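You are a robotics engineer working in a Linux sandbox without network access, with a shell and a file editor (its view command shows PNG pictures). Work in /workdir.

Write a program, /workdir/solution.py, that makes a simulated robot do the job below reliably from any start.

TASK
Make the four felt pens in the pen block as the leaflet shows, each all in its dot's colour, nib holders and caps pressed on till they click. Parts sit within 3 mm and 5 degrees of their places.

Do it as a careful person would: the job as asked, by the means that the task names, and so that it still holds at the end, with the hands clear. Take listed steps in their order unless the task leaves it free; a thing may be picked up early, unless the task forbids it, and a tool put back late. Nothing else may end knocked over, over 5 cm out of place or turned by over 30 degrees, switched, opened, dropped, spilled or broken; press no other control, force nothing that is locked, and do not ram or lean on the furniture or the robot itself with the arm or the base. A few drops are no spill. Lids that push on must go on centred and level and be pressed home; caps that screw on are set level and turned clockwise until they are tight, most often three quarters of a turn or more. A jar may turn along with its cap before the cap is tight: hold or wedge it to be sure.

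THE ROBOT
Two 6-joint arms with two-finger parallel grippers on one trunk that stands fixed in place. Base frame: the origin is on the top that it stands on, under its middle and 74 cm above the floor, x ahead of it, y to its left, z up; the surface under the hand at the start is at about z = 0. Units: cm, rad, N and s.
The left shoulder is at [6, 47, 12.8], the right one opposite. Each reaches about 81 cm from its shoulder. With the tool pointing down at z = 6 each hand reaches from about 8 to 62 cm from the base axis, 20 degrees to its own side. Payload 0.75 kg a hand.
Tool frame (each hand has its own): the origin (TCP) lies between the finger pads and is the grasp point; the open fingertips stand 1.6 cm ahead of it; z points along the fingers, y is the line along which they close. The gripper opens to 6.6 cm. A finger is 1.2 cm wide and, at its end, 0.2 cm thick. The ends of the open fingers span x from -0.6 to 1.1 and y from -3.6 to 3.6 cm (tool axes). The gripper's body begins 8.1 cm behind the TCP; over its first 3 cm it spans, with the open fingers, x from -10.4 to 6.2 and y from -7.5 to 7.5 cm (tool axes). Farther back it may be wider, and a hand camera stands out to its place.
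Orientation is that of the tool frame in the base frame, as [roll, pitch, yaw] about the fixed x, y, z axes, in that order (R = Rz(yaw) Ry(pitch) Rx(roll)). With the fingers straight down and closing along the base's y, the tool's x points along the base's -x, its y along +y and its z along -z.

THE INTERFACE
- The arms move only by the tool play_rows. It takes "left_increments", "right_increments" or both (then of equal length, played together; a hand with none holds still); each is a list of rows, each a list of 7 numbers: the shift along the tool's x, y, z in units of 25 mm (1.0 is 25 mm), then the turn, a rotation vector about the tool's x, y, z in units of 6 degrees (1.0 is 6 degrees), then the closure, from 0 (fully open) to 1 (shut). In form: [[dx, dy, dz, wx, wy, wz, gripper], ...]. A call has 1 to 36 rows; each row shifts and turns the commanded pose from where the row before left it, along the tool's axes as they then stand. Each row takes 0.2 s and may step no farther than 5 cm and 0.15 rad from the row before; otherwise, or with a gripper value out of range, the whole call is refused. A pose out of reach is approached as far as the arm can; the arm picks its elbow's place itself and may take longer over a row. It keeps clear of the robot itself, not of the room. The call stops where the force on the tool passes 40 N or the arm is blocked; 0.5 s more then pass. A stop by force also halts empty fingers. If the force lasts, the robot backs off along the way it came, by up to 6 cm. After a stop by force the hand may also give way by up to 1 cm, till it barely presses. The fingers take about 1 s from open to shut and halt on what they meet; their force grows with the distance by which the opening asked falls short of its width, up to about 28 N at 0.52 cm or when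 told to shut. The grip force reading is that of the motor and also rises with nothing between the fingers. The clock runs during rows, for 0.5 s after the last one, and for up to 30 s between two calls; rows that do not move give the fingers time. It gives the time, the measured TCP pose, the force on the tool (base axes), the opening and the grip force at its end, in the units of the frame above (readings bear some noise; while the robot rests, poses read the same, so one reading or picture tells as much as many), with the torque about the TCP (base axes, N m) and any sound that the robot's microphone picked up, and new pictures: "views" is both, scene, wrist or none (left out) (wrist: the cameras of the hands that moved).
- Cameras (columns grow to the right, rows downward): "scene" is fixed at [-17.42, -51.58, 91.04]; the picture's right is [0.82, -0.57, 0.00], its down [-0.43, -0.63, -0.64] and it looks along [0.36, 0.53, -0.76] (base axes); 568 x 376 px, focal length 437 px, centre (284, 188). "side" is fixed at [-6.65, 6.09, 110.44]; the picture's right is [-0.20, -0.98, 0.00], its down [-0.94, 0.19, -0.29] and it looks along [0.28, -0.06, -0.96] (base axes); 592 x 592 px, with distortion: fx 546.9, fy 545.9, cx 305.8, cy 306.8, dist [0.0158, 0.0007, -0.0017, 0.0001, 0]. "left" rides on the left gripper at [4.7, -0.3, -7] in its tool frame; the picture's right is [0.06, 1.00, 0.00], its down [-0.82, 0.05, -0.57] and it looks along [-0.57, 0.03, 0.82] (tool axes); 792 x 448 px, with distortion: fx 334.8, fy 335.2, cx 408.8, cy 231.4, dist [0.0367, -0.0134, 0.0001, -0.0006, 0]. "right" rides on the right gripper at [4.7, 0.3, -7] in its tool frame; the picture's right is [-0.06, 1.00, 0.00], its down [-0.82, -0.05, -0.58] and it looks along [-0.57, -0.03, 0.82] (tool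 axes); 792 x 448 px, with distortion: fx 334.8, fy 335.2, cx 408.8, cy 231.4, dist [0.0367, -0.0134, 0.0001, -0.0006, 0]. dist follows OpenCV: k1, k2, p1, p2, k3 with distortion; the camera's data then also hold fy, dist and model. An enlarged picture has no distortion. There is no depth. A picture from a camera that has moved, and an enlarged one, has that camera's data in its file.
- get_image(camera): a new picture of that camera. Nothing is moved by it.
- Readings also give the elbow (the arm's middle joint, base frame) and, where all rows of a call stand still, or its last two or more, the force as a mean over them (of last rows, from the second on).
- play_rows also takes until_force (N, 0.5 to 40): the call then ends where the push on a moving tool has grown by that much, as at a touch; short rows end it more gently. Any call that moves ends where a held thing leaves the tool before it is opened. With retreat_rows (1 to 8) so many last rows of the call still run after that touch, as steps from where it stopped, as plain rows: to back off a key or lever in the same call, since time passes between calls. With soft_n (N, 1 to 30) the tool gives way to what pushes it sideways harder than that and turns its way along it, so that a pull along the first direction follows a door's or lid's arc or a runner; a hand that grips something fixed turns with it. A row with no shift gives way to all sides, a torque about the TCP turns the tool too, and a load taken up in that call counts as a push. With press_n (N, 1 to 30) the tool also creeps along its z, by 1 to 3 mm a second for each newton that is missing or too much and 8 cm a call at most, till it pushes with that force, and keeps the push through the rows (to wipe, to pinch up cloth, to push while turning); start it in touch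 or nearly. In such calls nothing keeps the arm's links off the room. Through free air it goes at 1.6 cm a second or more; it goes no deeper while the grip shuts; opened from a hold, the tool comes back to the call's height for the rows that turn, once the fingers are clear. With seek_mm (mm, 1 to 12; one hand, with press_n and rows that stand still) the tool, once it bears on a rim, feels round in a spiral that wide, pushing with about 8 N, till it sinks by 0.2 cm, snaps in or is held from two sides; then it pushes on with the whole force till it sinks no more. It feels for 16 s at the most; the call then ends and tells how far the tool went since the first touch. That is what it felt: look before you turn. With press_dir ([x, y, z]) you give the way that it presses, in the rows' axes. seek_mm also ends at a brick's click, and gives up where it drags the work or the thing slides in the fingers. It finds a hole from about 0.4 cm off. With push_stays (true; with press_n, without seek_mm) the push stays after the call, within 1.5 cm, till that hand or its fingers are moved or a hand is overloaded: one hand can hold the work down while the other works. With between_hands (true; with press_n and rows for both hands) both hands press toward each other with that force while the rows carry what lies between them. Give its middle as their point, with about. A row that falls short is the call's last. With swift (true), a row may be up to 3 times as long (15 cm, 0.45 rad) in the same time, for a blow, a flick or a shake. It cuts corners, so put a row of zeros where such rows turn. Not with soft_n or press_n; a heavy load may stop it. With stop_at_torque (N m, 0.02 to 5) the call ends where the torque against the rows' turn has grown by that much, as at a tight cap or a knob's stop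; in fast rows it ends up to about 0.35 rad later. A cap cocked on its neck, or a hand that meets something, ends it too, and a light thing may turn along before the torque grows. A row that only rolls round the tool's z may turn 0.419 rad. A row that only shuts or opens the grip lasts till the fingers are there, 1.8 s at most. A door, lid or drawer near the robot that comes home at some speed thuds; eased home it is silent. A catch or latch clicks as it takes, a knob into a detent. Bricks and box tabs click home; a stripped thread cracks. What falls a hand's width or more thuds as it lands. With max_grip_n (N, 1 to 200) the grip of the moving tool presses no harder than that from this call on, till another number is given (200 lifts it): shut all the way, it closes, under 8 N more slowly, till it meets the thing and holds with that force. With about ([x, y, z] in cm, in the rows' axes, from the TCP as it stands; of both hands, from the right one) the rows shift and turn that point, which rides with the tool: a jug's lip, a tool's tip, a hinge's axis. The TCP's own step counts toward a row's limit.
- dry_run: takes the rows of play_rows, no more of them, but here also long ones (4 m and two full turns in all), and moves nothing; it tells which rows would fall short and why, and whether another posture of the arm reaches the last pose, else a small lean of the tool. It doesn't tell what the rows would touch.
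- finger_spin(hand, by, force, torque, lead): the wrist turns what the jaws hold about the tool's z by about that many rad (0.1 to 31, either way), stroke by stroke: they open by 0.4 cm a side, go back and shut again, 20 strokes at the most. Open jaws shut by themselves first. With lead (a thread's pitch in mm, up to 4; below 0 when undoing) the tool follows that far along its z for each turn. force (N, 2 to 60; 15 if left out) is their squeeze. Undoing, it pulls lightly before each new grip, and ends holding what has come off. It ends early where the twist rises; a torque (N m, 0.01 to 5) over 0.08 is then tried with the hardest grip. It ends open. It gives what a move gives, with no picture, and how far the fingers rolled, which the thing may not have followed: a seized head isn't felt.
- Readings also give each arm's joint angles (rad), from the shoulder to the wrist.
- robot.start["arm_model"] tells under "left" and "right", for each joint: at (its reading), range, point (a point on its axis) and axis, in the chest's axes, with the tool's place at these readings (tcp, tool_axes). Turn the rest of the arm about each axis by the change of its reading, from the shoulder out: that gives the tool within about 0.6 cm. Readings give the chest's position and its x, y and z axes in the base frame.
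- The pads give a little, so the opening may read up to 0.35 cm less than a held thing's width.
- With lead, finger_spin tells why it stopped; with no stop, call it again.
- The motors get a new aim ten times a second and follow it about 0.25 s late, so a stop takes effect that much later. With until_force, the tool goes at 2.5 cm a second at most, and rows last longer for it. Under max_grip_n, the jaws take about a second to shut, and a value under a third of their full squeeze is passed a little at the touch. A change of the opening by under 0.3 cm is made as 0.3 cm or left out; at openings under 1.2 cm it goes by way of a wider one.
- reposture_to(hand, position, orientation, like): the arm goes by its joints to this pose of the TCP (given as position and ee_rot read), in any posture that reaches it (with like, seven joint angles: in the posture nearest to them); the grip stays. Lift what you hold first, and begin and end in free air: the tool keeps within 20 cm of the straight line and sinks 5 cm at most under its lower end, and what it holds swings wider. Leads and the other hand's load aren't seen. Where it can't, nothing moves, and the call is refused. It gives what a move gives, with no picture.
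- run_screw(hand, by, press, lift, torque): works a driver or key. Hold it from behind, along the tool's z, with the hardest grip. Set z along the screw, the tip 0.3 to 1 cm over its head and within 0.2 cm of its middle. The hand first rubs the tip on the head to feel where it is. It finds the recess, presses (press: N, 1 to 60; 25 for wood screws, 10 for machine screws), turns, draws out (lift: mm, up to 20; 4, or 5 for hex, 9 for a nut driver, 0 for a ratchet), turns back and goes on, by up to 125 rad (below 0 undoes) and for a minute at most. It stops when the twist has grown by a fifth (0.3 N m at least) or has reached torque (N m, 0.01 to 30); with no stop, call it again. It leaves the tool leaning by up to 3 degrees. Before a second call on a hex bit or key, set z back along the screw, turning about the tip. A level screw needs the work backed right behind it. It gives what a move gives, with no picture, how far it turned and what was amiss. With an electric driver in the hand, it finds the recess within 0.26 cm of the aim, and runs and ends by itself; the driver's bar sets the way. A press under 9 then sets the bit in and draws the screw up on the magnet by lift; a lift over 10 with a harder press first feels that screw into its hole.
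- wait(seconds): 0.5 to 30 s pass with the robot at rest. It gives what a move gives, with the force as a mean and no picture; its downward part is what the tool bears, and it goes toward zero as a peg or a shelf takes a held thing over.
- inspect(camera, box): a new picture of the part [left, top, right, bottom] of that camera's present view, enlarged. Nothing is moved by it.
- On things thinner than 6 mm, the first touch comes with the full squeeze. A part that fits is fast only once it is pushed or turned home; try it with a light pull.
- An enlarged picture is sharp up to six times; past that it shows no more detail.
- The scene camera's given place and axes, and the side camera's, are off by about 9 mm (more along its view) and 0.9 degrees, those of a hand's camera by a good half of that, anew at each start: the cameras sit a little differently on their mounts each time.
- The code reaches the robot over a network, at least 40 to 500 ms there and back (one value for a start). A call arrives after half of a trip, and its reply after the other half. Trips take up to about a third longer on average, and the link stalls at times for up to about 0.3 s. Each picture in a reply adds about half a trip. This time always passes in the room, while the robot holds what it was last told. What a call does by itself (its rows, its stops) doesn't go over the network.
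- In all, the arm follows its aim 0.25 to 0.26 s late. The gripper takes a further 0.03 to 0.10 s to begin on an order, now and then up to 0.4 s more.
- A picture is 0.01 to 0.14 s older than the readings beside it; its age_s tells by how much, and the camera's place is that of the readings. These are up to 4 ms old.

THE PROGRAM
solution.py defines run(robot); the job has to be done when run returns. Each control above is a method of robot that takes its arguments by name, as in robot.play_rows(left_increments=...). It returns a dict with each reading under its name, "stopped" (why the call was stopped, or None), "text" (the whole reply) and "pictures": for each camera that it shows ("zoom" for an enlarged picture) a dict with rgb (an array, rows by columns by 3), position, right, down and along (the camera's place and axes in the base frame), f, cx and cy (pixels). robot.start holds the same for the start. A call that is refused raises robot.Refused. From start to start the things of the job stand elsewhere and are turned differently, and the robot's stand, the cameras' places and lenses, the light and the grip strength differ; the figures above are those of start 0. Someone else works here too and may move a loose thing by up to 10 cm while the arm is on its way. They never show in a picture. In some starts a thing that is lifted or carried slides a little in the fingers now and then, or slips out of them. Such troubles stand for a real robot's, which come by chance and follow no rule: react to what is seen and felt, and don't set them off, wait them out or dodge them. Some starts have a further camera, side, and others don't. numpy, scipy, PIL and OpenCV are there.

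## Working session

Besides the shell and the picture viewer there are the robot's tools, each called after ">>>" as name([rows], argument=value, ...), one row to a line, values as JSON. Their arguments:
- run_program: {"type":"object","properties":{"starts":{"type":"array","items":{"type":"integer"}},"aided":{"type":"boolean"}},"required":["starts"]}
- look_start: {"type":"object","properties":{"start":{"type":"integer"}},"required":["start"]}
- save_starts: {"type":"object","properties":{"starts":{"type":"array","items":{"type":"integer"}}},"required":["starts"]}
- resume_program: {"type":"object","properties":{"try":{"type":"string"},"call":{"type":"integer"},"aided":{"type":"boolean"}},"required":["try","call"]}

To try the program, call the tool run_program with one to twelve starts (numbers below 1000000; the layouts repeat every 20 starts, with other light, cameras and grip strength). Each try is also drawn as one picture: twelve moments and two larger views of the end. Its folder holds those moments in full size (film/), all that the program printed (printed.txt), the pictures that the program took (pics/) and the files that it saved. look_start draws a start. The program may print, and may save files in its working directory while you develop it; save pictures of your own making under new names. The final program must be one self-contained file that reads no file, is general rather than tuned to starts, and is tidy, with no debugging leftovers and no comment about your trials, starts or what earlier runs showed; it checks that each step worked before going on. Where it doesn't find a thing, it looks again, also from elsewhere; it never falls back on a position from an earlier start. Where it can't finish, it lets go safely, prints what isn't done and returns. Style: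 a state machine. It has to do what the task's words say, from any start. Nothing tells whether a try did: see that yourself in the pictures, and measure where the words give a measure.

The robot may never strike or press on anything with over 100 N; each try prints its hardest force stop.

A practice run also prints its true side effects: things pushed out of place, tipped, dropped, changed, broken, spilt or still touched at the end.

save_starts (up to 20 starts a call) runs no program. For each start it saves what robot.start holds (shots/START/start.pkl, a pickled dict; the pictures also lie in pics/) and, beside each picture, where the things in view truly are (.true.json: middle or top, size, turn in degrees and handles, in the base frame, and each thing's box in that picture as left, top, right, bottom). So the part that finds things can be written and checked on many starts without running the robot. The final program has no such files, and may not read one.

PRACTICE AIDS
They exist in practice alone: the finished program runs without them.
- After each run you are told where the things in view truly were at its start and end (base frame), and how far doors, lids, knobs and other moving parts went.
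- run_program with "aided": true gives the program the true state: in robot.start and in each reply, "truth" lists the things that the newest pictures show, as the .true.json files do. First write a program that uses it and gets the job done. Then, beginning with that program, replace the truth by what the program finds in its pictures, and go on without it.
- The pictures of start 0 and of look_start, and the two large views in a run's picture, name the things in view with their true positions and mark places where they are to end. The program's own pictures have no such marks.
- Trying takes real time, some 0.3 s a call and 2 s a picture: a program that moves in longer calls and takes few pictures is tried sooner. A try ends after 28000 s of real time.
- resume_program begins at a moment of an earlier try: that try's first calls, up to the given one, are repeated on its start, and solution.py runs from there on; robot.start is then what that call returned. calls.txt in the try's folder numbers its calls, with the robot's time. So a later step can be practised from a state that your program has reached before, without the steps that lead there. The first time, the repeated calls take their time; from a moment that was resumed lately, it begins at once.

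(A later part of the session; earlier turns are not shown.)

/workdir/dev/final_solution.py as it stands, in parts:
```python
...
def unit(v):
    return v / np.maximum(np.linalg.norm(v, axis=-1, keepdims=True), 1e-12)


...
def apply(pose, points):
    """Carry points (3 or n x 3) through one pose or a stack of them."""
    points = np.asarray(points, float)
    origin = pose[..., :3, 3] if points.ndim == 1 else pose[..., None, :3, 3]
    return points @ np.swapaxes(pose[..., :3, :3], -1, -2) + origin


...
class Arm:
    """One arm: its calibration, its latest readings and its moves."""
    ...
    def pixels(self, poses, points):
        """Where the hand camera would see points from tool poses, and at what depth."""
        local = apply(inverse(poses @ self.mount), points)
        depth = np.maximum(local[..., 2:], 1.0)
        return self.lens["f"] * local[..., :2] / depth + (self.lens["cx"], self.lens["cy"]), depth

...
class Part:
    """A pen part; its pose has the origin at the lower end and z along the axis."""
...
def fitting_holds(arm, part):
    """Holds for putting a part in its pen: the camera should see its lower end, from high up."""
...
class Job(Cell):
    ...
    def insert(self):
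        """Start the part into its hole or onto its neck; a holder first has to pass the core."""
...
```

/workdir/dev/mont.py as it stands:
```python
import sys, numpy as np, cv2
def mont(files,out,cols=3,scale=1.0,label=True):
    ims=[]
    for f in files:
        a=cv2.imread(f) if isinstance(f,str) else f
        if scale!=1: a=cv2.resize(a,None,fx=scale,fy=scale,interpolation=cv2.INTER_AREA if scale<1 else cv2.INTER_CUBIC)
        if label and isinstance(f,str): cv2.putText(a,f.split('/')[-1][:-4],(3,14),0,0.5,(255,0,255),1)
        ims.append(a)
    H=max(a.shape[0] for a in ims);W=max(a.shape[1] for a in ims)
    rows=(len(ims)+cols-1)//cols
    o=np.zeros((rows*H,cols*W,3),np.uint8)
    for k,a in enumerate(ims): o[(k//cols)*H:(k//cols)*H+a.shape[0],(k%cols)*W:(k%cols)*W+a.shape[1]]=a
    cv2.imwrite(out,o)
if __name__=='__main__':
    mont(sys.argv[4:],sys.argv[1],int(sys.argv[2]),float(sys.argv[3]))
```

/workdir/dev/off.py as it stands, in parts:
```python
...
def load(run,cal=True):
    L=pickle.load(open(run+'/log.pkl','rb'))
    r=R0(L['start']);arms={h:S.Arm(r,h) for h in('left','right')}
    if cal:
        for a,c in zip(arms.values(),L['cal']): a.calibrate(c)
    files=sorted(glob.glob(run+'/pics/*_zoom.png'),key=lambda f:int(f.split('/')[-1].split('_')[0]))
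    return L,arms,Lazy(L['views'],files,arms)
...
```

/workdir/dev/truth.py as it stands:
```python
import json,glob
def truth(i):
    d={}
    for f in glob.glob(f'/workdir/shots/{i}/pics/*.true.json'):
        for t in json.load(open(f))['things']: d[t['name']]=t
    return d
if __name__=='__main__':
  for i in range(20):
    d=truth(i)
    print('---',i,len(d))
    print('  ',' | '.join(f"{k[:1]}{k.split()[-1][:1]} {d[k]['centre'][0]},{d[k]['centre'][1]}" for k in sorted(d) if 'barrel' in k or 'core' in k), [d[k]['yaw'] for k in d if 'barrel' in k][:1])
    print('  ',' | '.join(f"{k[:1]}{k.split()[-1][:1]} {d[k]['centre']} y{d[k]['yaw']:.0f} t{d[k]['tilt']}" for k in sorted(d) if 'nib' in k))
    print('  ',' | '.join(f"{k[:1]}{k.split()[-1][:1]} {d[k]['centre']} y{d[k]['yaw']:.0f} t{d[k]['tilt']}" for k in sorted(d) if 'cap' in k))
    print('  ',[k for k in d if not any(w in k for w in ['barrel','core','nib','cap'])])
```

```bash
cd /workdir; cat src/b_arm.py; cat dev/sm.sh; cat dev/b.sh
```

```text
# ---------------------------------------------------------------- arms

UPPER_ARM = np.array([5.955, 0.0, 30.0])
FOREARM = 30.0
HAND = 19.98
FLANGE = np.array([[0.0, 0, 1], [0, 1, 0], [-1, 0, 0]])
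FULL_OPENING = 6.59
TIP = 1.6
GRIP_DEPTH = 1.0
TOUCH = 9.0
JOINT_LOW = np.array([-1.1, -1.5, 0.56, -2.4, 0.25, -2.97])
JOINT_HIGH = np.array([1.32, 1.15, 2.85, 2.4, 2.1, 2.97])
ELBOW_SWING = 12.5
JOINT_STIFFNESS = np.array([150.0, 310, 500, 60, 150, 10])
FOLDED = np.array([-0.4, 1.5])
PARKED = np.array([0.0, -0.55, 1.7, 0.0, 1.9, 0.0])


def links(q):
    """Elbow, wrist and tool pose relative to the shoulder."""
    waist = turn(2, q[..., 0])
    elbow = waist @ turn(1, q[..., 1]) @ UPPER_ARM
    fore = waist @ turn(1, q[..., 1] + q[..., 2] - np.pi / 2)
    wrist = elbow + FOREARM * fore[..., 0]
    tool = fore @ turn(0, q[..., 3]) @ turn(1, q[..., 4]) @ turn(0, q[..., 5]) @ FLANGE
    return elbow, wrist, frame(tool, wrist + HAND * tool[..., 2])


def joints_for(pose):
    """Joint angles for a tool pose relative to the shoulder; out of reach the elbow is straight."""
    wrist = pose[..., :3, 3] - HAND * pose[..., :3, 2]
    span, upper = length(wrist), length(UPPER_ARM)
    lift = np.arccos(np.clip((upper**2 + span**2 - FOREARM**2) / (2 * upper * span), -1, 1))
    bend = np.arccos(np.clip((span**2 - upper**2 - FOREARM**2) / (2 * upper * FOREARM), -1, 1))
    waist = np.arctan2(wrist[..., 1], wrist[..., 0])
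    slope = np.arccos(wrist[..., 2] / span) - lift
    crank = np.arctan2(UPPER_ARM[0], UPPER_ARM[2])
    fore = turn(2, waist) @ turn(1, slope + bend - np.pi / 2)
    m = np.swapaxes(fore, -1, -2) @ pose[..., :3, :3] @ FLANGE.T
    return np.stack([waist, slope - crank, bend + crank,
                     np.arctan2(m[..., 1, 0], -m[..., 2, 0]),
                     np.arccos(np.clip(m[..., 0, 0], -1, 1)),
                     np.arctan2(m[..., 0, 1], m[..., 0, 2])], -1)


def jacobian(q):
    """Tool twist for each joint's turn, one row for each joint."""
    return twist(links(q)[2], links(q + 1e-5 * np.eye(6))[2]) / 1e-5


def give(q):
    """How far each joint yields for each newton with which the fingertips push down."""
    _, _, tools = links(q + 1e-5 * np.eye(7, 6, -1))
    heights = apply(tools, [0, 0, GRIP_DEPTH])[:, 2]
    return (heights[0] - heights[1:]) / 1e-3 / JOINT_STIFFNESS


def gravity_load(q):
    """Rough torque of the arm's own weight on each joint, N m."""
    elbow, wrist, tool = links(q[..., None, :] + 1e-4 * np.eye(7, 6, -1))
    hand = apply(tool, [-1.0, 0.0, -11.5])
    energy = 0.0981 * (0.9 * elbow[..., 2] + 0.6 * wrist[..., 2] + 0.95 * hand[..., 2])
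    return (energy[..., :1] - energy[..., 1:]) / 1e-4


class Lag:
    """Learns how far each joint stays behind its command: sag, and a band of friction."""

    SAG = np.array([0, 1.8, 2.2, 0, 2, 0]) * 1e-3
    BAND = np.array([2.0, 3.3, 4.0, 2.3, 4.5, 2.3]) * 1e-3
    BAND_PER_LOAD = np.array([0, 1.35, 0.9, 8, 2, 0]) * 1e-3
    SCATTER = np.array([1.6, 2.2, 2.5, 8, 3, 8]) * 1e-3

    def __init__(self):
        self.state = np.zeros((6, 2))
        self.doubt = np.tile(np.diag([5e-3, 1.2e-3]) ** 2, (6, 1, 1))
        self.sense = np.zeros(6)

    def predict(self, q):
        load = gravity_load(q)
        band = self.BAND + self.BAND_PER_LOAD * np.abs(load) + self.state[:, 1]
        return self.SAG * load + self.state[:, 0] - self.sense * np.maximum(band, 0)

    def learn(self, q, lag, travel):
        """Kalman step for the joints that were asked to move by the given amounts."""
        self.doubt[:, 0, 0] += (4e-3 * travel.sum() + 4e-4) ** 2
        self.doubt[:, 1, 1] += (1e-3 * travel.sum()) ** 2
        surprise = lag - self.predict(q)
        for j in np.flatnonzero(travel):
            seen = np.array([1, -self.sense[j]])
            gain = self.doubt[j] @ seen / (seen @ self.doubt[j] @ seen + self.SCATTER[j] ** 2)
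            self.state[j] += gain * surprise[j]
            self.doubt[j] -= np.outer(gain, seen @ self.doubt[j])


class Arm:
    """One arm: its calibration, its latest readings and its moves."""

    def __init__(self, robot, name):
        self.robot, self.name = robot, name
        side = 1 if name == "right" else -1
        self.mirror = np.array([side, 1, 1, side, 1, side])
        start = robot.start
        self.base = frame(origin=np.add(start["chest position"],
                                        start["arm_model"][name]["point"][1]))
        self.lag = Lag()
        self.closure = self.force = 0.0
        self.clicks = 0
        self.fingertips = None
        self.read(start)
        self.aim = self.reading
        self.lens = {k: start["pictures"][name][k] for k in ("f", "cx", "cy")}
        self.size = start["pictures"][name]["rgb"].shape[1::-1]
        self.given_mount = inverse(self.reading) @ camera_pose(start["pictures"][name])
        self.calibrate(np.zeros(len(CALIBRATION_DOUBT)))

    def calibrate(self, values):
        self.calibration = values
        self.offset, self.flex = values[:6], np.array([0, values[6], values[7], 0, 0, 0])
        self.mount = self.given_mount @ frame(from_rotvec(values[11:14]), values[8:11])

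    def true_joints(self, q):
        return q + self.offset + self.flex * gravity_load(q)

    def pose(self, q=None):
        """True tool pose at the given joint readings, or at the present ones."""
        return self.base @ links(self.true_joints(self.q if q is None else q))[2]

    def solve(self, pose):
        """Joint readings at which the tool truly has this pose."""
        q = joints_for(inverse(self.base) @ pose) - self.offset
        return q - self.flex * gravity_load(q)

    def room(self, q):
        """Distance to the nearest limit of the working range; negative outside it."""
        q = q * self.mirror
        swing = ELBOW_SWING / UPPER_ARM[2] + np.sin(q[..., 0]) * np.sin(q[..., 1])
        return np.minimum(np.minimum(q - JOINT_LOW, JOINT_HIGH - q).min(-1), swing)

    def read(self, reply):
        """Take over a reply; the pose reading sharpens the coarse joint readings."""
        name = self.name
        self.reading = frame(Rotation.from_euler("xyz", reply[name + "_ee_rot"]).as_matrix(),
                             reply[name + "_position"])
        q = np.delete(reply[name + "_joint angles"], 2) * self.mirror
        weight = 1 / np.repeat([0.012, 8e-4], 3)
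        rows = np.vstack([(jacobian(q) * weight).T, np.eye(6) / 6e-4])
        misfit = np.r_[twist(self.base @ links(q)[2], self.reading) * weight, np.zeros(6)]
        self.q = q + np.linalg.lstsq(rows, misfit, rcond=None)[0]
        self.opening = reply[name + "_gripper_width"]
        self.load = reply[name + "_wrist_force"][2]
        self.listen(reply)

    def listen(self, reply):
        self.clicks += bool(re.search(r"heard.*(snap|click)", reply.get("text", "")))

    def send(self, aims):
        """Play commanded poses as rows."""
        rows, poses = [], []
        last = self.aim
        for aim in aims:
            step = twist(last, aim)
            count = int(max(length(step[:3]) / 4.8, length(step[3:]) / 0.145)) + 1
            step /= count
            for _ in range(count):
                back = last[:3, :3].T
                row = np.r_[back @ step[:3] / 2.5, np.degrees(back @ step[3:]) / 6, self.closure]
                last = frame(from_rotvec(step[3:]) @ last[:3, :3], last[:3, 3] + step[:3])
                rows.append(row.tolist())
                poses.append(last)
        for first in range(0, len(rows), 36):
            reply = self.robot.play_rows(**{self.name + "_increments": rows[first:first + 36]})
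            self.read(reply)
            self.aim = poses[first:first + 36][-1]
            if reply["stopped"] or "out of reach" in reply["text"]:
                self.aim, self.force = self.reading, 0.0
                self.lag.doubt[:, 0, 0] += 1e-2**2
                raise Setback(f"the {self.name} arm stopped: {reply['stopped'] or 'out of reach'}")

    def follow(self, path, force=None):
        """Run through joint readings, one a row, leading each joint by its lag.

        With a force (N, downward) the command also leads by as much as the joints will yield.
        """
        q, travel, aims = self.q, np.zeros(6), []
        self.lag.sense = np.zeros(6)
        for goal, push in zip(path, np.linspace(self.force, force or 0, len(path) + 1)[1:]):
            moving = np.abs(goal - q) > 8e-4
            self.lag.sense = np.where(moving, np.sign(goal - q), self.lag.sense)
            travel += np.abs(goal - q) * moving
            q = np.where(moving, goal, q)
            aims.append(goal - self.lag.predict(goal) + push * give(goal))
        self.force = force or 0
        self.send(self.base @ links(np.array(aims + aims[-1:]))[2])
        if force is None and self.load < TOUCH:
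            self.lag.learn(self.q, self.q - aims[-1], travel)

    def sweep(self, corners, speed=3.2):
        """Move along straight lines in joint space, easing in and out."""
        path = polyline([self.q] + list(corners), 0.01)
        steps = twist(links(path[:-1])[2], links(path[1:])[2])
        effort = np.max([length(steps[:, :3]) / speed, length(steps[:, 3:]) / 0.135,
                         np.abs(np.diff(path, axis=0)).max(1) / 0.2], 0)
        done = np.r_[0, np.cumsum(effort)]
        marks = eased(done[-1]) * done[-1]
        self.follow(np.stack([np.interp(marks, done, column) for column in path.T], 1))

    def glide(self, goal, speed=1.0, force=None):
        """Move the tool along a straight line to a true pose."""
        start = self.pose()
        step = twist(start, goal)
        share = eased(max(length(step[:3]) / speed, length(step[3:]) / 0.08))[:, None]
        poses = frame(from_rotvec(share * step[3:]) @ start[:3, :3],
                      start[:3, 3] + share * step[:3])
        path = self.solve(poses)
        if self.room(path).min() < min(self.room(self.q), 0) - 0.06:
            raise Setback(f"the {self.name} arm cannot follow that line")
        self.follow(path, force)

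    def settle(self, goal, point, tolerance, tries=6):
        """Glide to a pose and correct until a point of the tool is there, within a box."""
        for _ in range(tries):
            self.glide(goal)
            if self.load > TOUCH:
                self.ease_off()
                break
            if length((apply(goal, point) - apply(self.pose(), point)) / tolerance) < 1:
                break

    def ease_off(self):
        self.follow(np.tile(self.q, (2, 1)), 0)

    def grip(self, opening):
        self.closure = float(np.clip(1 - opening / FULL_OPENING, 0, 1))
        self.send([self.aim])

    def anchor(self):
        """Restate the present pose, so that the robot and this program agree on the command."""
        angles = Rotation.from_matrix(self.aim[:3, :3]).as_euler("xyz")
        try:
            self.read(self.robot.reposture_to(hand=self.name, position=self.aim[:3, 3].tolist(),
                                              orientation=angles.tolist()))
            self.lag.state[:, 0] = 0
        except self.robot.Refused:
            pass

    def pixels(self, poses, points):
        """Where the hand camera would see points from tool poses, and at what depth."""
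        local = apply(inverse(poses @ self.mount), points)
        depth = np.maximum(local[..., 2:], 1.0)
        return self.lens["f"] * local[..., :2] / depth + (self.lens["cx"], self.lens["cy"]), depth

    def look(self, points=None, margin=1.5):
        """A picture from the hand camera, enlarged on the given points if there are any."""
        width, height = self.size
        box = np.array([0, 0, width, height])
        if points is not None:
            pixels, depth = self.pixels(self.pose(), points)
            spare = self.lens["f"] * margin / depth
            low, high = (pixels - spare).min(0), (pixels + spare).max(0)
            half = np.clip(((high - low) / self.size).max(), 0.25, 1) * box[2:] / 2
            middle = np.clip((low + high) / 2, half, self.size - half)
            box = np.r_[middle - half, middle + half]
        reply = self.robot.inspect(camera=self.name, box=[int(round(v)) for v in box])
        self.listen(reply)
        return View(self, reply["pictures"]["zoom"])


def polyline(corners, spacing):
    pieces = [np.linspace(a, b, int(np.abs(b - a).max() / spacing) + 1, endpoint=False)
              for a, b in zip(corners, corners[1:])]
    return np.vstack(pieces + [corners[-1]])


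def eased(steps):
    """Shares of a way, one a row, for a move that takes so many rows at full speed."""
    count = int(steps + 1.9)
    rows = np.arange(count)
    pace = np.minimum(1, np.minimum((rows + 1) / 2, (count - rows) / 2.5))
    return np.cumsum(pace) / pace.sum()


#!/bin/bash
# short report of a batch: sm.sh 016
for d in /workdir/runs/$1_*; do echo "== $(basename $d) $(tail -1 $d/notes.txt)"; python3 - $d <<'PY'
import sys,re
L=open(sys.argv[1]+'/notes.txt').read().splitlines();last='';n=0;out=[];pk=[]
for l in L:
    w=l.split()
    if '== pick' in l: last=l;out.append(w[3][0]+w[4][:2]+':'+w[7][0]+w[9]+('^' if w[11]!='0' else ''))
    if '== lay_down' in l: out[-1]+='*'
    show=re.search('SETBACK|closer|thud|leant',l) or (w[1]=='found' and w[2]!='[]')
    f=[float(x) for x in re.findall(r'-?\d+\.\d+',l)]
    if w[1]=='held' and (f[0]<0.55 or w[3]!='1'): show=1
    if w[1]=='pick' and (f[0]<0.55 or len(f)>1 and f[1]<0.55): show=1
    if w[1]=='pen' and f[0]<0.5 or w[1]=='check' and (f[0]<0.5 or max(map(abs,f[1:4]))>0.35): show=1
    if w[1]=='settled' and (f[3]>9 or max(map(abs,f[:3]))>0.3): show=1
    if w[1]=='poke' and f[6]>(-0.12 if f[0]==8.9 and 'holder' in last else -0.4): show=1
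    if w[1]=='press' and int(w[2])>18: show=1
    if w[1]=='hole' and int(w[2])<3: show=1
    if show: print('  ',l[:125],'|',out[-1] if out else '')
print('  ',' '.join(out))
PY
done
#!/bin/bash
/workdir/dev/mk.sh a_head.py b_arm.py c_view.py d_parts.py e_world.py e2_room.py f_plan.py g_cell.py h_job.py z_debug.py
```

```bash
cd /workdir; for s in 55 58 76; do echo == $s; cat runs/022_start$s/printed.txt | head -20; ls runs/022_start$s/pics | wc -l; done; grep -h -o "== pick.*" runs/020_*/notes.txt | awk '{print $4, $9,$10,$11,$12,$13,$14}' | sort | uniq -c | sort -k2,2 -k1,1nr | head -80
```

```text
== 55
Setback: the green cap is not where it was.
Setback: the blue cap is not where it was.
All four pens are made.
318
== 58
Setback: the blue core sticks on its way in.
Setback: the blue core sticks on its way in.
All four pens are made.
288
== 76
Setback: the red holder did not click.
All four pens are made.
292
     32 barrel 0 roll 0 h 7.0 
     11 barrel 15 roll 0 h 7.0 
      2 barrel 25 roll 0 h 7.0 
      1 barrel 35 roll 0 h 6.0 
      1 barrel 35 roll 0 h 7.0 
      1 barrel 45 roll 0 h 7.0 
     13 cap 15 roll 3 h 2.3 
      8 cap 35 roll 3 h 2.3 
      6 cap 45 roll 3 h 2.3 
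      5 cap 65 roll 3 h 2.3 
      4 cap 78 roll 3 h 2.3 
      3 cap 25 roll 3 h 2.3 
      3 cap 35 roll 3 h 1.6 
      2 cap 45 roll 3 h 3.0 
      2 cap 55 roll 3 h 3.0 
      2 cap 65 roll 3 h 1.6 
      1 cap 105 roll 0 h 2.3 
      1 cap 35 roll 3 h 3.0 
      1 cap 45 roll 3 h 1.6 
      1 cap 55 roll 3 h 1.6 
      1 cap 55 roll 3 h 2.3 
     21 core 0 roll 0 h 8.9 
     17 core 15 roll 0 h 8.9 
      4 core 25 roll 0 h 8.9 
      3 core 65 roll 3 h 8.9 
      2 core 25 roll 0 h 8.0 
      1 core 35 roll 0 h 8.0 
     11 holder 15 roll 3 h 1.1 
      9 holder 55 roll 3 h 1.1 
      5 holder 45 roll 3 h 0.8 
      5 holder 55 roll 3 h 0.8 
      4 holder 105 roll 0 h 1.1 
      4 holder 45 roll 3 h 1.1 
      3 holder 0 roll 0 h 1.1 
      3 holder 65 roll 3 h 0.8 
      2 holder 105 roll 3 h 1.1 
      2 holder 15 roll 3 h 1.5 
      2 holder 65 roll 3 h 1.1 
      2 holder 90 roll 0 h 0.8 
      1 holder 105 roll 0 h 0.8 
      1 holder 105 roll 3 h 0.8 
      1 holder 120 roll 0 h 1.1 
      1 holder 35 roll 3 h 1.1 
      1 holder 45 roll 3 h 1.5 
      1 holder 55 roll 0 h 1.1 
      1 holder 65 roll 3 h 1.5 
      1 holder 78 roll 3 h 1.1 
```

```bash
cd /workdir; cat > /tmp/steep.py <<'E'
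import sys; sys.path.insert(0,'/workdir/dev'); sys.path.insert(0,'/workdir')
import pickle, numpy as np
import importlib.util
spec=importlib.util.spec_from_file_location('S','/workdir/dev/final_solution.py'); S=importlib.util.module_from_spec(spec); spec.loader.exec_module(S)
import glob
st=pickle.load(open(sorted(glob.glob('/workdir/shots/*/start.pkl'))[0],'rb'))
class R: start=st
arm=S.Arm(R,'left')
for kind in ('barrel','core'):
    p=S.Part(kind,'red',np.eye(4))
    for h in S.fitting_holds(arm,p):
        row = arm.pixels(h.pose, np.zeros(3))[0][1]
        stp = S.unit(S.apply(h.pose, arm.mount[:3, 3]))[2]
        print(kind,h.height,h.lean,round(h.roll,1),'row %.0f steep %.3f ang %.1f cost %.2f'%(row,stp,np.degrees(np.arccos(stp)),h.cost))
E
python3 /tmp/steep.py
```

```text
barrel 7.0 0 0 row 125 steep 0.955 ang 17.3 cost 0.11
barrel 7.0 15 0 row 83 steep 0.899 ang 26.0 cost 0.34
barrel 7.0 15 3.1 row 165 steep 0.988 ang 8.8 cost 3.12
barrel 7.0 25 0 row 53 steep 0.849 ang 31.9 cost 0.63
barrel 7.0 25 3.1 row 190 steep 0.999 ang 3.1 cost 3.25
barrel 7.0 35 0 row 21 steep 0.790 ang 37.8 cost 1.01
barrel 7.0 35 3.1 row 216 steep 0.999 ang 2.7 cost 4.49
barrel 7.0 45 3.1 row 241 steep 0.989 ang 8.4 cost 4.84
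barrel 7.0 55 3.1 row 266 steep 0.970 ang 14.1 cost 2.29
barrel 7.0 65 3.1 row 291 steep 0.940 ang 19.9 cost 2.84
barrel 7.0 78 3.1 row 325 steep 0.888 ang 27.4 cost 3.71
barrel 6.0 0 0 row 132 steep 0.948 ang 18.5 cost 0.43
barrel 6.0 15 0 row 95 steep 0.885 ang 27.8 cost 0.68
barrel 6.0 15 3.1 row 168 steep 0.987 ang 9.3 cost 3.42
barrel 6.0 25 0 row 69 steep 0.828 ang 34.1 cost 0.98
barrel 6.0 25 3.1 row 192 steep 0.998 ang 3.3 cost 3.55
barrel 6.0 35 0 row 42 steep 0.760 ang 40.5 cost 1.39
barrel 6.0 35 3.1 row 215 steep 0.999 ang 2.9 cost 3.79
barrel 6.0 45 3.1 row 238 steep 0.988 ang 9.0 cost 5.14
barrel 6.0 55 3.1 row 260 steep 0.966 ang 15.1 cost 2.60
barrel 6.0 65 3.1 row 283 steep 0.932 ang 21.2 cost 3.16
barrel 6.0 78 3.1 row 313 steep 0.872 ang 29.3 cost 4.05
barrel 5.0 0 0 row 141 steep 0.941 ang 19.8 cost 0.75
barrel 5.0 15 0 row 108 steep 0.868 ang 29.8 cost 1.02
barrel 5.0 15 3.1 row 172 steep 0.985 ang 10.0 cost 3.73
barrel 5.0 25 0 row 87 steep 0.803 ang 36.6 cost 1.34
barrel 5.0 25 3.1 row 193 steep 0.998 ang 3.5 cost 3.85
barrel 5.0 35 0 row 65 steep 0.725 ang 43.6 cost 1.78
barrel 5.0 35 3.1 row 214 steep 0.999 ang 3.1 cost 4.09
barrel 5.0 45 0 row 44 steep 0.633 ang 50.7 cost 2.33
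barrel 5.0 45 3.1 row 234 steep 0.986 ang 9.6 cost 5.44
barrel 5.0 55 0 row 24 steep 0.528 ang 58.1 cost 2.99
barrel 5.0 55 3.1 row 254 steep 0.961 ang 16.1 cost 2.91
barrel 5.0 65 3.1 row 274 steep 0.922 ang 22.7 cost 3.48
barrel 5.0 78 3.1 row 300 steep 0.853 ang 31.4 cost 4.40
core 8.9 0 0 row 113 steep 0.964 ang 15.5 cost 0.09
core 8.9 15 0 row 62 steep 0.919 ang 23.2 cost 0.29
core 8.9 15 3.1 row 159 steep 0.991 ang 7.8 cost 3.11
core 8.9 25 0 row 25 steep 0.880 ang 28.3 cost 0.55
core 8.9 25 3.1 row 189 steep 0.999 ang 2.8 cost 3.25
core 8.9 35 3.1 row 217 steep 0.999 ang 2.5 cost 4.49
core 8.9 45 3.1 row 246 steep 0.991 ang 7.5 cost 4.83
core 8.9 55 3.1 row 275 steep 0.976 ang 12.6 cost 5.27
core 8.9 65 3.1 row 304 steep 0.952 ang 17.7 cost 2.81
core 8.9 78 3.1 row 344 steep 0.911 ang 24.4 cost 3.66
core 8.0 0 0 row 118 steep 0.960 ang 16.3 cost 0.40
core 8.0 15 0 row 72 steep 0.910 ang 24.4 cost 0.61
core 8.0 15 3.1 row 162 steep 0.990 ang 8.2 cost 3.42
core 8.0 25 0 row 38 steep 0.867 ang 29.9 cost 0.88
core 8.0 25 3.1 row 189 steep 0.999 ang 2.9 cost 3.55
core 8.0 35 3.1 row 217 steep 0.999 ang 2.6 cost 4.79
core 8.0 45 3.1 row 244 steep 0.990 ang 7.9 cost 5.13
core 8.0 55 3.1 row 271 steep 0.973 ang 13.3 cost 5.58
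core 8.0 65 3.1 row 298 steep 0.947 ang 18.7 cost 3.12
core 8.0 78 3.1 row 335 steep 0.901 ang 25.8 cost 3.98
```

```bash
cd /workdir; grep -h "== pick" runs/019_start38/notes.txt; echo; grep -H "== pick" runs/01[5-9]_*/notes.txt runs/02*/notes.txt | grep -E "core|barrel" | grep "roll 3"; cat dev/feas.py
```

```text
v25 == pick blue barrel cpu 33 left lean 35 roll 0 h 7.0
v31 == pick green barrel cpu 36 left lean 15 roll 0 h 7.0
v37 == pick yellow barrel cpu 39 left lean 15 roll 0 h 7.0
v43 == pick red barrel cpu 43 left lean 0 roll 0 h 7.0
v49 == pick blue core cpu 45 left lean 55 roll 3 h 8.9
v55 == pick green core cpu 48 left lean 25 roll 0 h 8.9
v61 == pick yellow core cpu 52 left lean 15 roll 0 h 8.9
v67 == pick red core cpu 54 left lean 15 roll 0 h 8.9
v73 == pick red holder cpu 58 right lean 55 roll 3 h 1.1
v79 == pick yellow holder cpu 62 right lean 0 roll 0 h 1.1
v85 == pick green holder cpu 66 right lean 78 roll 3 h 1.1
v91 == pick blue holder cpu 69 right lean 65 roll 3 h 0.8
v97 == pick red cap cpu 73 right lean 55 roll 3 h 3.0
v103 == pick yellow cap cpu 77 right lean 45 roll 3 h 2.3
v109 == pick green cap cpu 82 right lean 55 roll 3 h 2.3
v115 == pick blue cap cpu 85 right lean 78 roll 3 h 2.3

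runs/015_start22/notes.txt:v181 == pick blue barrel cpu 114 right lean 90 roll 3 h 7.0
runs/015_start22/notes.txt:v209 == pick blue barrel cpu 131 right lean 65 roll 3 h 7.0
runs/016_start25/notes.txt:v45 == pick blue barrel cpu 42 left lean 55 roll 3 h 7.0
runs/016_start25/notes.txt:v69 == pick blue core cpu 53 right lean 55 roll 3 h 8.9
runs/016_start25/notes.txt:v75 == pick green core cpu 56 left lean 55 roll 3 h 8.0
runs/017_start32/notes.txt:v49 == pick blue core cpu 35 right lean 65 roll 3 h 8.9
runs/017_start32/notes.txt:v57 == pick green core cpu 38 left lean 55 roll 3 h 8.0
runs/019_start37/notes.txt:v98 == pick blue barrel cpu 82 left lean 55 roll 3 h 7.0
runs/019_start37/notes.txt:v129 == pick blue core cpu 101 left lean 55 roll 3 h 8.9
runs/019_start37/notes.txt:v135 == pick green core cpu 104 left lean 55 roll 3 h 8.9
runs/019_start38/notes.txt:v49 == pick blue core cpu 45 left lean 55 roll 3 h 8.9
runs/019_start39/notes.txt:v56 == pick blue barrel cpu 49 right lean 55 roll 3 h 7.0
runs/019_start39/notes.txt:v86 == pick green core cpu 66 left lean 65 roll 3 h 8.9
runs/019_start51/notes.txt:v50 == pick blue core cpu 42 left lean 35 roll 3 h 8.9
runs/020_start45/notes.txt:v49 == pick blue core cpu 45 right lean 65 roll 3 h 8.9
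runs/020_start52/notes.txt:v49 == pick blue core cpu 46 right lean 65 roll 3 h 8.9
runs/020_start52/notes.txt:v56 == pick green core cpu 49 left lean 65 roll 3 h 8.9
from off import *
import time
np.set_printoptions(precision=2,suppress=True,linewidth=200)
LY=pickle.load(open('/workdir/dev/layouts.pkl','rb'))
name={'barrel':'pen barrel','core':'ink core','holder':'nib holder','cap':'jumbo cap'}
class Ch:
    def at(s,p): return np.ones(len(p))
def world(i,rng):
    st=pickle.load(open(f'/workdir/shots/{i}/start.pkl','rb'));J=S.Job(R0(st));R=J.room
    T=truth(i);l=LY[i];R.block=np.r_[l['block'][0]+.7,l['block'][1],4,0];R.leaflet=l['leaflet'];R.mat=l['mat'];R.chart=Ch()
    P=J.loose
    for k in S.KINDS:
        for c in S.COLOURS:
            t=T[c+' '+name[k]];p=S.Part(k,c,None);m=np.array(t['centre'])
            if k in('barrel','core') or m[2]>2.6: p.pose=S.frame(origin=[m[0],m[1],.8])
            else:
                rot=S.turn(2,rng.uniform(0,6.28))@S.turn(1,np.pi/2+(.19 if k=='holder' else 0))
                p.pose=S.frame(rot,m-rot[:,2]*p.height/2)
                p.pose[2,3]=(1.28 if k=='holder' else 1.05)+(.8 if m[2]>1.4 else 0)
            P[k,c]=p
    xy=np.array([p.middle[:2] for (k,c),p in P.items() if k in('barrel','core')])
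    d=np.mean([P['barrel',c].middle-P['core',c].middle for c in S.COLOURS],0)
    R.rack=np.r_[xy.mean(0),np.arctan2(d[1],d[0])];R.walls=(R.block[0]+40.5,R.block[1]-68)
    return J
if __name__=='__main__':
  N=[];S.note=lambda *a:N.append(a)
  for i in map(int,sys.argv[1:]):
    J=world(i,np.random.default_rng(i));out=[];t0=time.time()
    while J.due() and len(out)<24:
        try: J.choose()
        except S.Setback as e:
            out.append('STUCK');k=J.due()[0];J.seated[k]=J.seat(J.loose.pop(k));continue
        h=J.hold;out.append('%s%d%s%.0f%s'%(h.arm.name[0],h.lean,'^' if h.roll else '_',min(N[-1][1]),'*' if J.rest else ''))
        if J.rest: J.loose[J.part.key]=J.rest
        else: J.seated[J.part.key]=J.seat(J.loose.pop(J.part.key))
    print('%2d'%i,J.room.block[:2].round(),' '.join(out),'%.0fs'%(time.time()-t0),flush=True)
```

View /workdir/runs/022_start58/film.png

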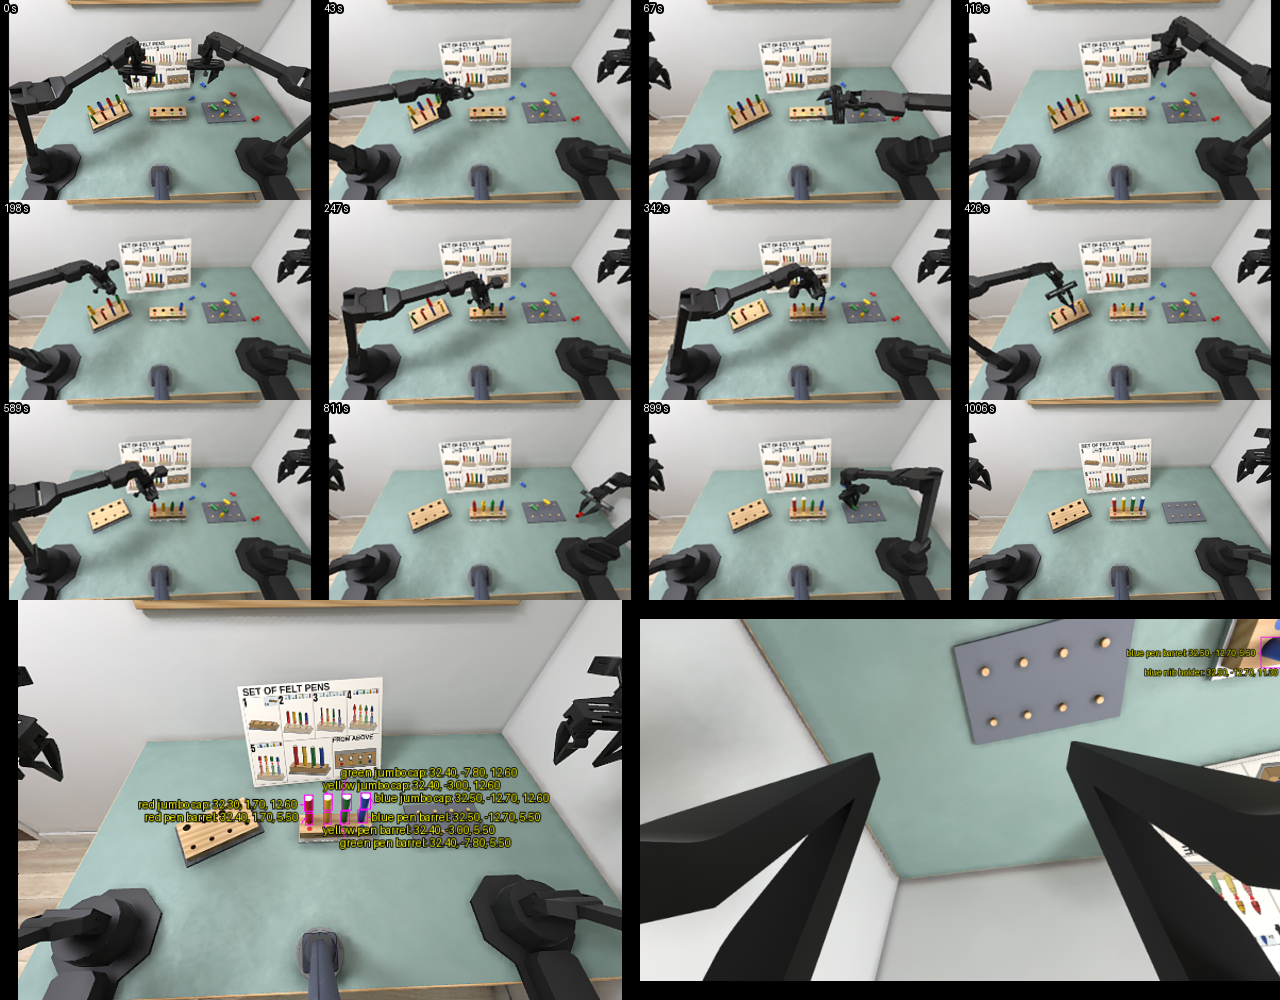

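```bash
cd /workdir/dev; cat off.py; ./b.sh; nproc; seq 0 19 | xargs -P 8 -n 1 python3 feas.py | sort -n
```

```text
import sys,pickle,glob,cv2,numpy as np
sys.path.insert(0,'/workdir');sys.path.insert(0,'/workdir/dev')
import os;os.chdir("/tmp")
import solution as S
S.View.__init__=getattr(S,"_view_init",S.View.__init__)
from mont import mont
from truth import truth
class R0:
    class Refused(Exception): pass
    def __init__(s,start): s.start=start
def load(run,cal=True):
    L=pickle.load(open(run+'/log.pkl','rb'))
    r=R0(L['start']);arms={h:S.Arm(r,h) for h in('left','right')}
    if cal:
        for a,c in zip(arms.values(),L['cal']): a.calibrate(c)
    files=sorted(glob.glob(run+'/pics/*_zoom.png'),key=lambda f:int(f.split('/')[-1].split('_')[0]))
    return L,arms,Lazy(L['views'],files,arms)
import functools
class Lazy:
    def __init__(s,metas,files,arms): s.metas,s.files,s.arms=metas,files,arms;s.get=functools.lru_cache(70)(s.make)
    def __len__(s): return min(len(s.metas),len(s.files))
    def make(s,i):
        m,f=s.metas[i],s.files[i];a=s.arms[m['name']];keep=a.q,a.opening;a.q=m['q'];a.opening=m['opening'];raw=cv2.imread(f)
        v=S.View(a,dict(m['picture'],rgb=raw[...,::-1]));v.tag=m['tag'];v.file=f;v.raw=raw;v.meta=m;a.q,a.opening=keep;return v
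    def __getitem__(s,i):
        r=range(len(s))[i]
        return [s.get(k) for k in r] if isinstance(i,slice) else s.get(r)
2168 ../solution.py
2
 0 [27.00  4.00] l0_1 l0_1 l0_1 l0_1 l15_2 l0_1 l0_1 l0_1 r45^4 r15^2 r105^8* l55^4 l75^8* r55^4 r35^4 r35^3 r15^1 r78^4 166s
 1 [26.00  0.00] l15_2 l0_1 l0_1 l0_1 l15_2 l15_2 l0_1 l0_1 r15^2 r15^2 r55^4 r90_8* l65^4 r45^5 r15^1 r45^3 r45^4 122s
 2 [29.00  0.00] l15_2 l0_1 l0_1 l0_1 l25_2 l15_2 l0_1 l0_1 r15^1 r45^4 r45^4 r105_6* l45^3 r55^5 r15^1 r15^1 r65^4 113s
 3 [27.00  4.00] l0_1 l0_1 l0_1 l0_1 l15_2 l0_1 l0_1 l0_1 r15^2 r15^1 r65^4 r120_8* l45^3 r35^3 r15^1 r45^5 r65^5 100s
 4 [32.00  6.00] l15_1 l0_1 l0_1 l0_1 l15_1 l0_1 l0_1 l0_1 r55^5 r78^6 r65^6 r105^8* l45^4 r35^3 r25^2 r15^1 r78^4 78s
 5 [ 33.00 -11.00] l45_4 r35_2 l25_2 l15_1 r65^5 l65^5 r25_2 l25_2 r55^6 r0_1 r15^1 r45^3 r15^1 r0_1 r65^4 r105^7* r35^3 102s
 6 [28.00  1.00] l15_2 l0_1 l0_1 l0_1 l25_2 l15_2 l0_1 l15_2 r15^2 r15^2 r55^3 r90_9* l55^4 r65^5 r35^3 r45^4 r90^8* r35^3 196s
 7 [33.00  4.00] l15_1 l0_1 l0_1 l0_1 l15_2 l15_1 l0_1 l0_1 r45^4 r15^1 r65^7 r65^4 r35^3 r25^1 r15^1 r78^4 61s
 8 [33.00  7.00] l0_1 l0_1 l0_1 l0_1 l15_1 l0_1 l0_1 l0_1 r45^5 r55^5 r55^5 r45^3 r45^4 r35^3 r65^5 r45_8 85s
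 9 [33.00  7.00] l0_1 l0_1 l0_1 l0_1 l15_1 l0_1 l0_1 l0_1 r45^4 r45^4 r78^6 r65^7 r55^6 r25^2 r15^1 r65^5 59s
10 [27.00 -0.00] l15_2 l0_1 l0_1 l0_1 l25_2 l15_2 l0_1 l0_1 r45^6 r55^5 r45^3 r45^10 r15^1 r45_4 r35^3 r105_7* l35^3 118s
11 [27.00 -6.00] l25_2 l15_2 l0_1 l0_1 r65^6 l25_2 l15_2 l0_2 r55^6 r45^4 r105^8* r45^4 r105^8* r45^4 r55^6 r15^1 r65^4 r90^7* r35^4 156s
12 [ 29.00 -10.00] l35_3 l25_2 l15_2 l15_1 r65^6 l65^5 l25_2 l15_2 r55^5 r15^1 r15^1 r45^4 r55^4 r15^1 r78^4 r90_6* l35^3 121s
13 [28.00 -0.00] l15_2 l0_1 l0_1 l0_1 l25_2 l15_2 l0_1 l0_1 r55^5 r15^1 r15^1 r55^5 r35^4 r15^1 r15^1 r78^8 80s
14 [34.00 -2.00] l25_2 l15_1 l0_1 l0_1 l25_3 l25_2 l15_1 l0_1 r45^6 r45^4 r105_8* l45^4 r105_18* l45^4 r45^5 r15^1 r45^4 r35^2 99s
15 [33.00  3.00] l15_1 l0_1 l0_1 l0_1 l25_2 l15_1 l0_1 l0_1 r45^7 r55^6 r15^1 r78^6 r35^2 r65^6 r45_4 r78^6 40s
16 [33.00  4.00] l15_2 l0_1 l0_1 l0_1 l15_2 l15_1 l0_1 l0_1 r45^6 r15^2 r65^5 r105_8* l45^4 l65^5 r45^5 r15^1 r45_4 71s
17 [ 32.00 -11.00] l45_4 r35_2 l25_2 l15_1 r65^5 l65^5 l25_2 l15_2 r45^4 r15^1 r55^5 r55^8 r55^5 r55^7 r35^3 r78^4 57s
18 [33.00 -7.00] l35_2 l25_2 l15_1 l0_1 l45^7 l25_2 l25_2 l15_1 r55^6 r0_1 r45^4 r65^5 r45^3 r45^4 r78^5 r35^3 41s
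19 [ 33.00 -15.00] l55^5 r25_2 l35_2 l25_2 r25_2 l65^5 r15_2 l25_2 r55^5 r55^4 r55^4 r45^10 r55^6 r35^3 r35^4 r105^7* r45^3 57s
```

```bash
cd /workdir; grep -H -i -E "left the fingers|thud|not in the fingers|cannot be made out" runs/*/notes.txt runs/*/printed.txt 2>/dev/null | cut -c1-200 | head -40; echo; grep -H "SETBACK" runs/01[5-9]*/notes.txt runs/02*/notes.txt | cut -c1-160
```

```text
runs/014_start0/notes.txt:v158 heard: thud
runs/015_start22/notes.txt:v264 SETBACK the red cap is not in the fingers
runs/015_start22/printed.txt:Setback: the red cap is not in the fingers.

runs/015_start21/notes.txt:v130 SETBACK the yellow cap is not to be seen
runs/015_start21/notes.txt:v153 SETBACK the yellow cap is not to be seen
runs/015_start21/notes.txt:v176 SETBACK the yellow cap is not to be seen
runs/015_start21/notes.txt:v199 SETBACK the yellow cap is not to be seen
runs/015_start22/notes.txt:v88 SETBACK the right arm stopped: stopped in row 4 (right hand): the force on the tool passed its limit at 40 N (the readings are fr
runs/015_start22/notes.txt:v113 SETBACK the right arm stopped: stopped in row 3 (right hand): the force on the tool passed its limit at 48 N (the readings are f
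runs/015_start22/notes.txt:v153 SETBACK the blue barrel is not where it was
runs/015_start22/notes.txt:v155 SETBACK the blue barrel is not where it was
runs/015_start22/notes.txt:v156 SETBACK the right arm stopped: stopped in row 17 (right hand): the force on the tool passed its limit at 40 N (the readings are 
runs/015_start22/notes.txt:v158 SETBACK the blue holder is not where it was
runs/015_start22/notes.txt:v183 SETBACK the right arm stopped: stopped in row 6 (right hand): the held thing left the tool; the commanded pose is now the measur
runs/015_start22/notes.txt:v215 SETBACK the blue core is not to be seen
runs/015_start22/notes.txt:v264 SETBACK the red cap is not in the fingers
runs/016_start24/notes.txt:v119 SETBACK the yellow cap is not where it was
runs/016_start24/notes.txt:v140 SETBACK the green cap is not where it was
runs/016_start24/notes.txt:v153 SETBACK the green cap is not where it was
runs/016_start24/notes.txt:v172 SETBACK the blue cap is not where it was
runs/016_start25/notes.txt:v27 SETBACK the blue barrel is not where it was
runs/016_start26/notes.txt:v126 SETBACK the red holder does not go in
runs/016_start26/notes.txt:v152 SETBACK the red core is not to be seen
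runs/016_start26/notes.txt:v175 SETBACK the red core is not to be seen
runs/016_start26/notes.txt:v201 SETBACK the red core is not to be seen
runs/016_start26/notes.txt:v224 SETBACK the red core is not to be seen
runs/016_start26/notes.txt:v249 SETBACK the yellow cap is not where it was
runs/016_start26/notes.txt:v279 SETBACK the yellow cap did not click
runs/016_start26/notes.txt:v303 SETBACK the yellow cap is not where it was
runs/016_start26/notes.txt:v327 SETBACK the yellow cap is not where it was
runs/016_start27/notes.txt:v104 SETBACK the right arm cannot follow that line
runs/016_start27/notes.txt:v109 SETBACK the yellow cap is not where it was
runs/016_start27/notes.txt:v132 SETBACK the green cap is not in its place
runs/016_start27/notes.txt:v161 SETBACK the red cap is not to be seen
runs/016_start27/notes.txt:v184 SETBACK the red cap is not to be seen
runs/016_start27/notes.txt:v198 SETBACK the red cap did not click
runs/016_start27/notes.txt:v221 SETBACK the red cap is not to be seen
runs/016_start28/notes.txt:v100 SETBACK the yellow holder does not go in
runs/016_start28/notes.txt:v123 SETBACK the yellow core is not to be seen
runs/016_start28/notes.txt:v146 SETBACK the yellow core is not to be seen
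runs/016_start28/notes.txt:v169 SETBACK the yellow core is not to be seen
runs/016_start28/notes.txt:v192 SETBACK the yellow core is not to be seen
runs/016_start28/notes.txt:v236 SETBACK the green holder does not go in
runs/016_start28/notes.txt:v259 SETBACK the green core is not to be seen
runs/016_start28/notes.txt:v294 SETBACK the red cap is not where it was
runs/016_start28/notes.txt:v319 SETBACK the green cap is not where it was
runs/016_start29/notes.txt:v111 SETBACK the yellow cap is not where it was
runs/016_start29/notes.txt:v129 SETBACK the green cap is not where it was
runs/016_start29/notes.txt:v142 SETBACK the green cap is not where it was
runs/016_start29/notes.txt:v179 SETBACK the blue cap is not where it was
runs/016_start29/notes.txt:v202 SETBACK the blue cap is not to be seen
runs/016_start29/notes.txt:v225 SETBACK the blue cap is not to be seen
runs/016_start29/notes.txt:v248 SETBACK the blue cap is not to be seen
runs/016_start29/notes.txt:v260 SETBACK the blue cap is not where it was
runs/016_start29/notes.txt:v283 SETBACK the red cap is not to be seen
runs/016_start29/notes.txt:v295 SETBACK the red cap is not where it was
runs/016_start29/notes.txt:v318 SETBACK the red cap is not to be seen
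runs/016_start29/notes.txt:v341 SETBACK the red cap is not to be seen
runs/017_start30/notes.txt:v118 SETBACK the red cap is out of reach
runs/017_start30/notes.txt:v129 SETBACK the red cap is out of reach
runs/017_start30/notes.txt:v143 SETBACK the red cap is out of reach
runs/017_start30/notes.txt:v154 SETBACK the red cap is out of reach
runs/017_start32/notes.txt:v53 SETBACK the blue barrel is not where it was
runs/017_start36/notes.txt:v79 SETBACK the red holder did not click
runs/017_start36/notes.txt:v137 SETBACK the yellow cap is not where it was
runs/017_start36/notes.txt:v155 SETBACK the blue cap is not where it was
runs/017_start36/notes.txt:v178 SETBACK the blue cap is not to be seen
runs/017_start36/notes.txt:v190 SETBACK the blue cap is not where it was
runs/017_start36/notes.txt:v202 SETBACK the right arm stopped: out of reach
runs/017_start36/notes.txt:v225 SETBACK the blue cap is not to be seen
runs/017_start36/notes.txt:v236 SETBACK the blue cap is out of reach
runs/019_start37/notes.txt:v27 SETBACK the blue barrel is not where it was
runs/019_start37/notes.txt:v60 SETBACK the blue barrel is not where it was
runs/019_start37/notes.txt:v77 SETBACK the right arm stopped: out of reach
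runs/019_start37/notes.txt:v102 SETBACK the block's holes are not where they were
runs/019_start37/notes.txt:v104 SETBACK the block's holes are not where they were
runs/019_start37/notes.txt:v139 SETBACK the green barrel is not where it was
runs/019_start39/notes.txt:v22 SETBACK the right arm stopped: out of reach
runs/019_start39/notes.txt:v22 SETBACK the right arm stopped: out of reach
runs/019_start39/notes.txt:v22 SETBACK the right arm stopped: out of reach
runs/019_start50/notes.txt:v113 SETBACK the yellow cap is not where it was
runs/020_start47/notes.txt:v78 SETBACK the red holder did not click
runs/020_start48/notes.txt:v104 SETBACK the yellow cap is not where it was
runs/020_start49/notes.txt:v102 SETBACK the red cap is not where it was
runs/020_start52/notes.txt:v106 SETBACK the yellow cap is not where it was
runs/020_start52/notes.txt:v131 SETBACK the right arm stopped: stopped in row 5 (right hand): the force on the tool passed its limit at 40 N (the readings are f
```

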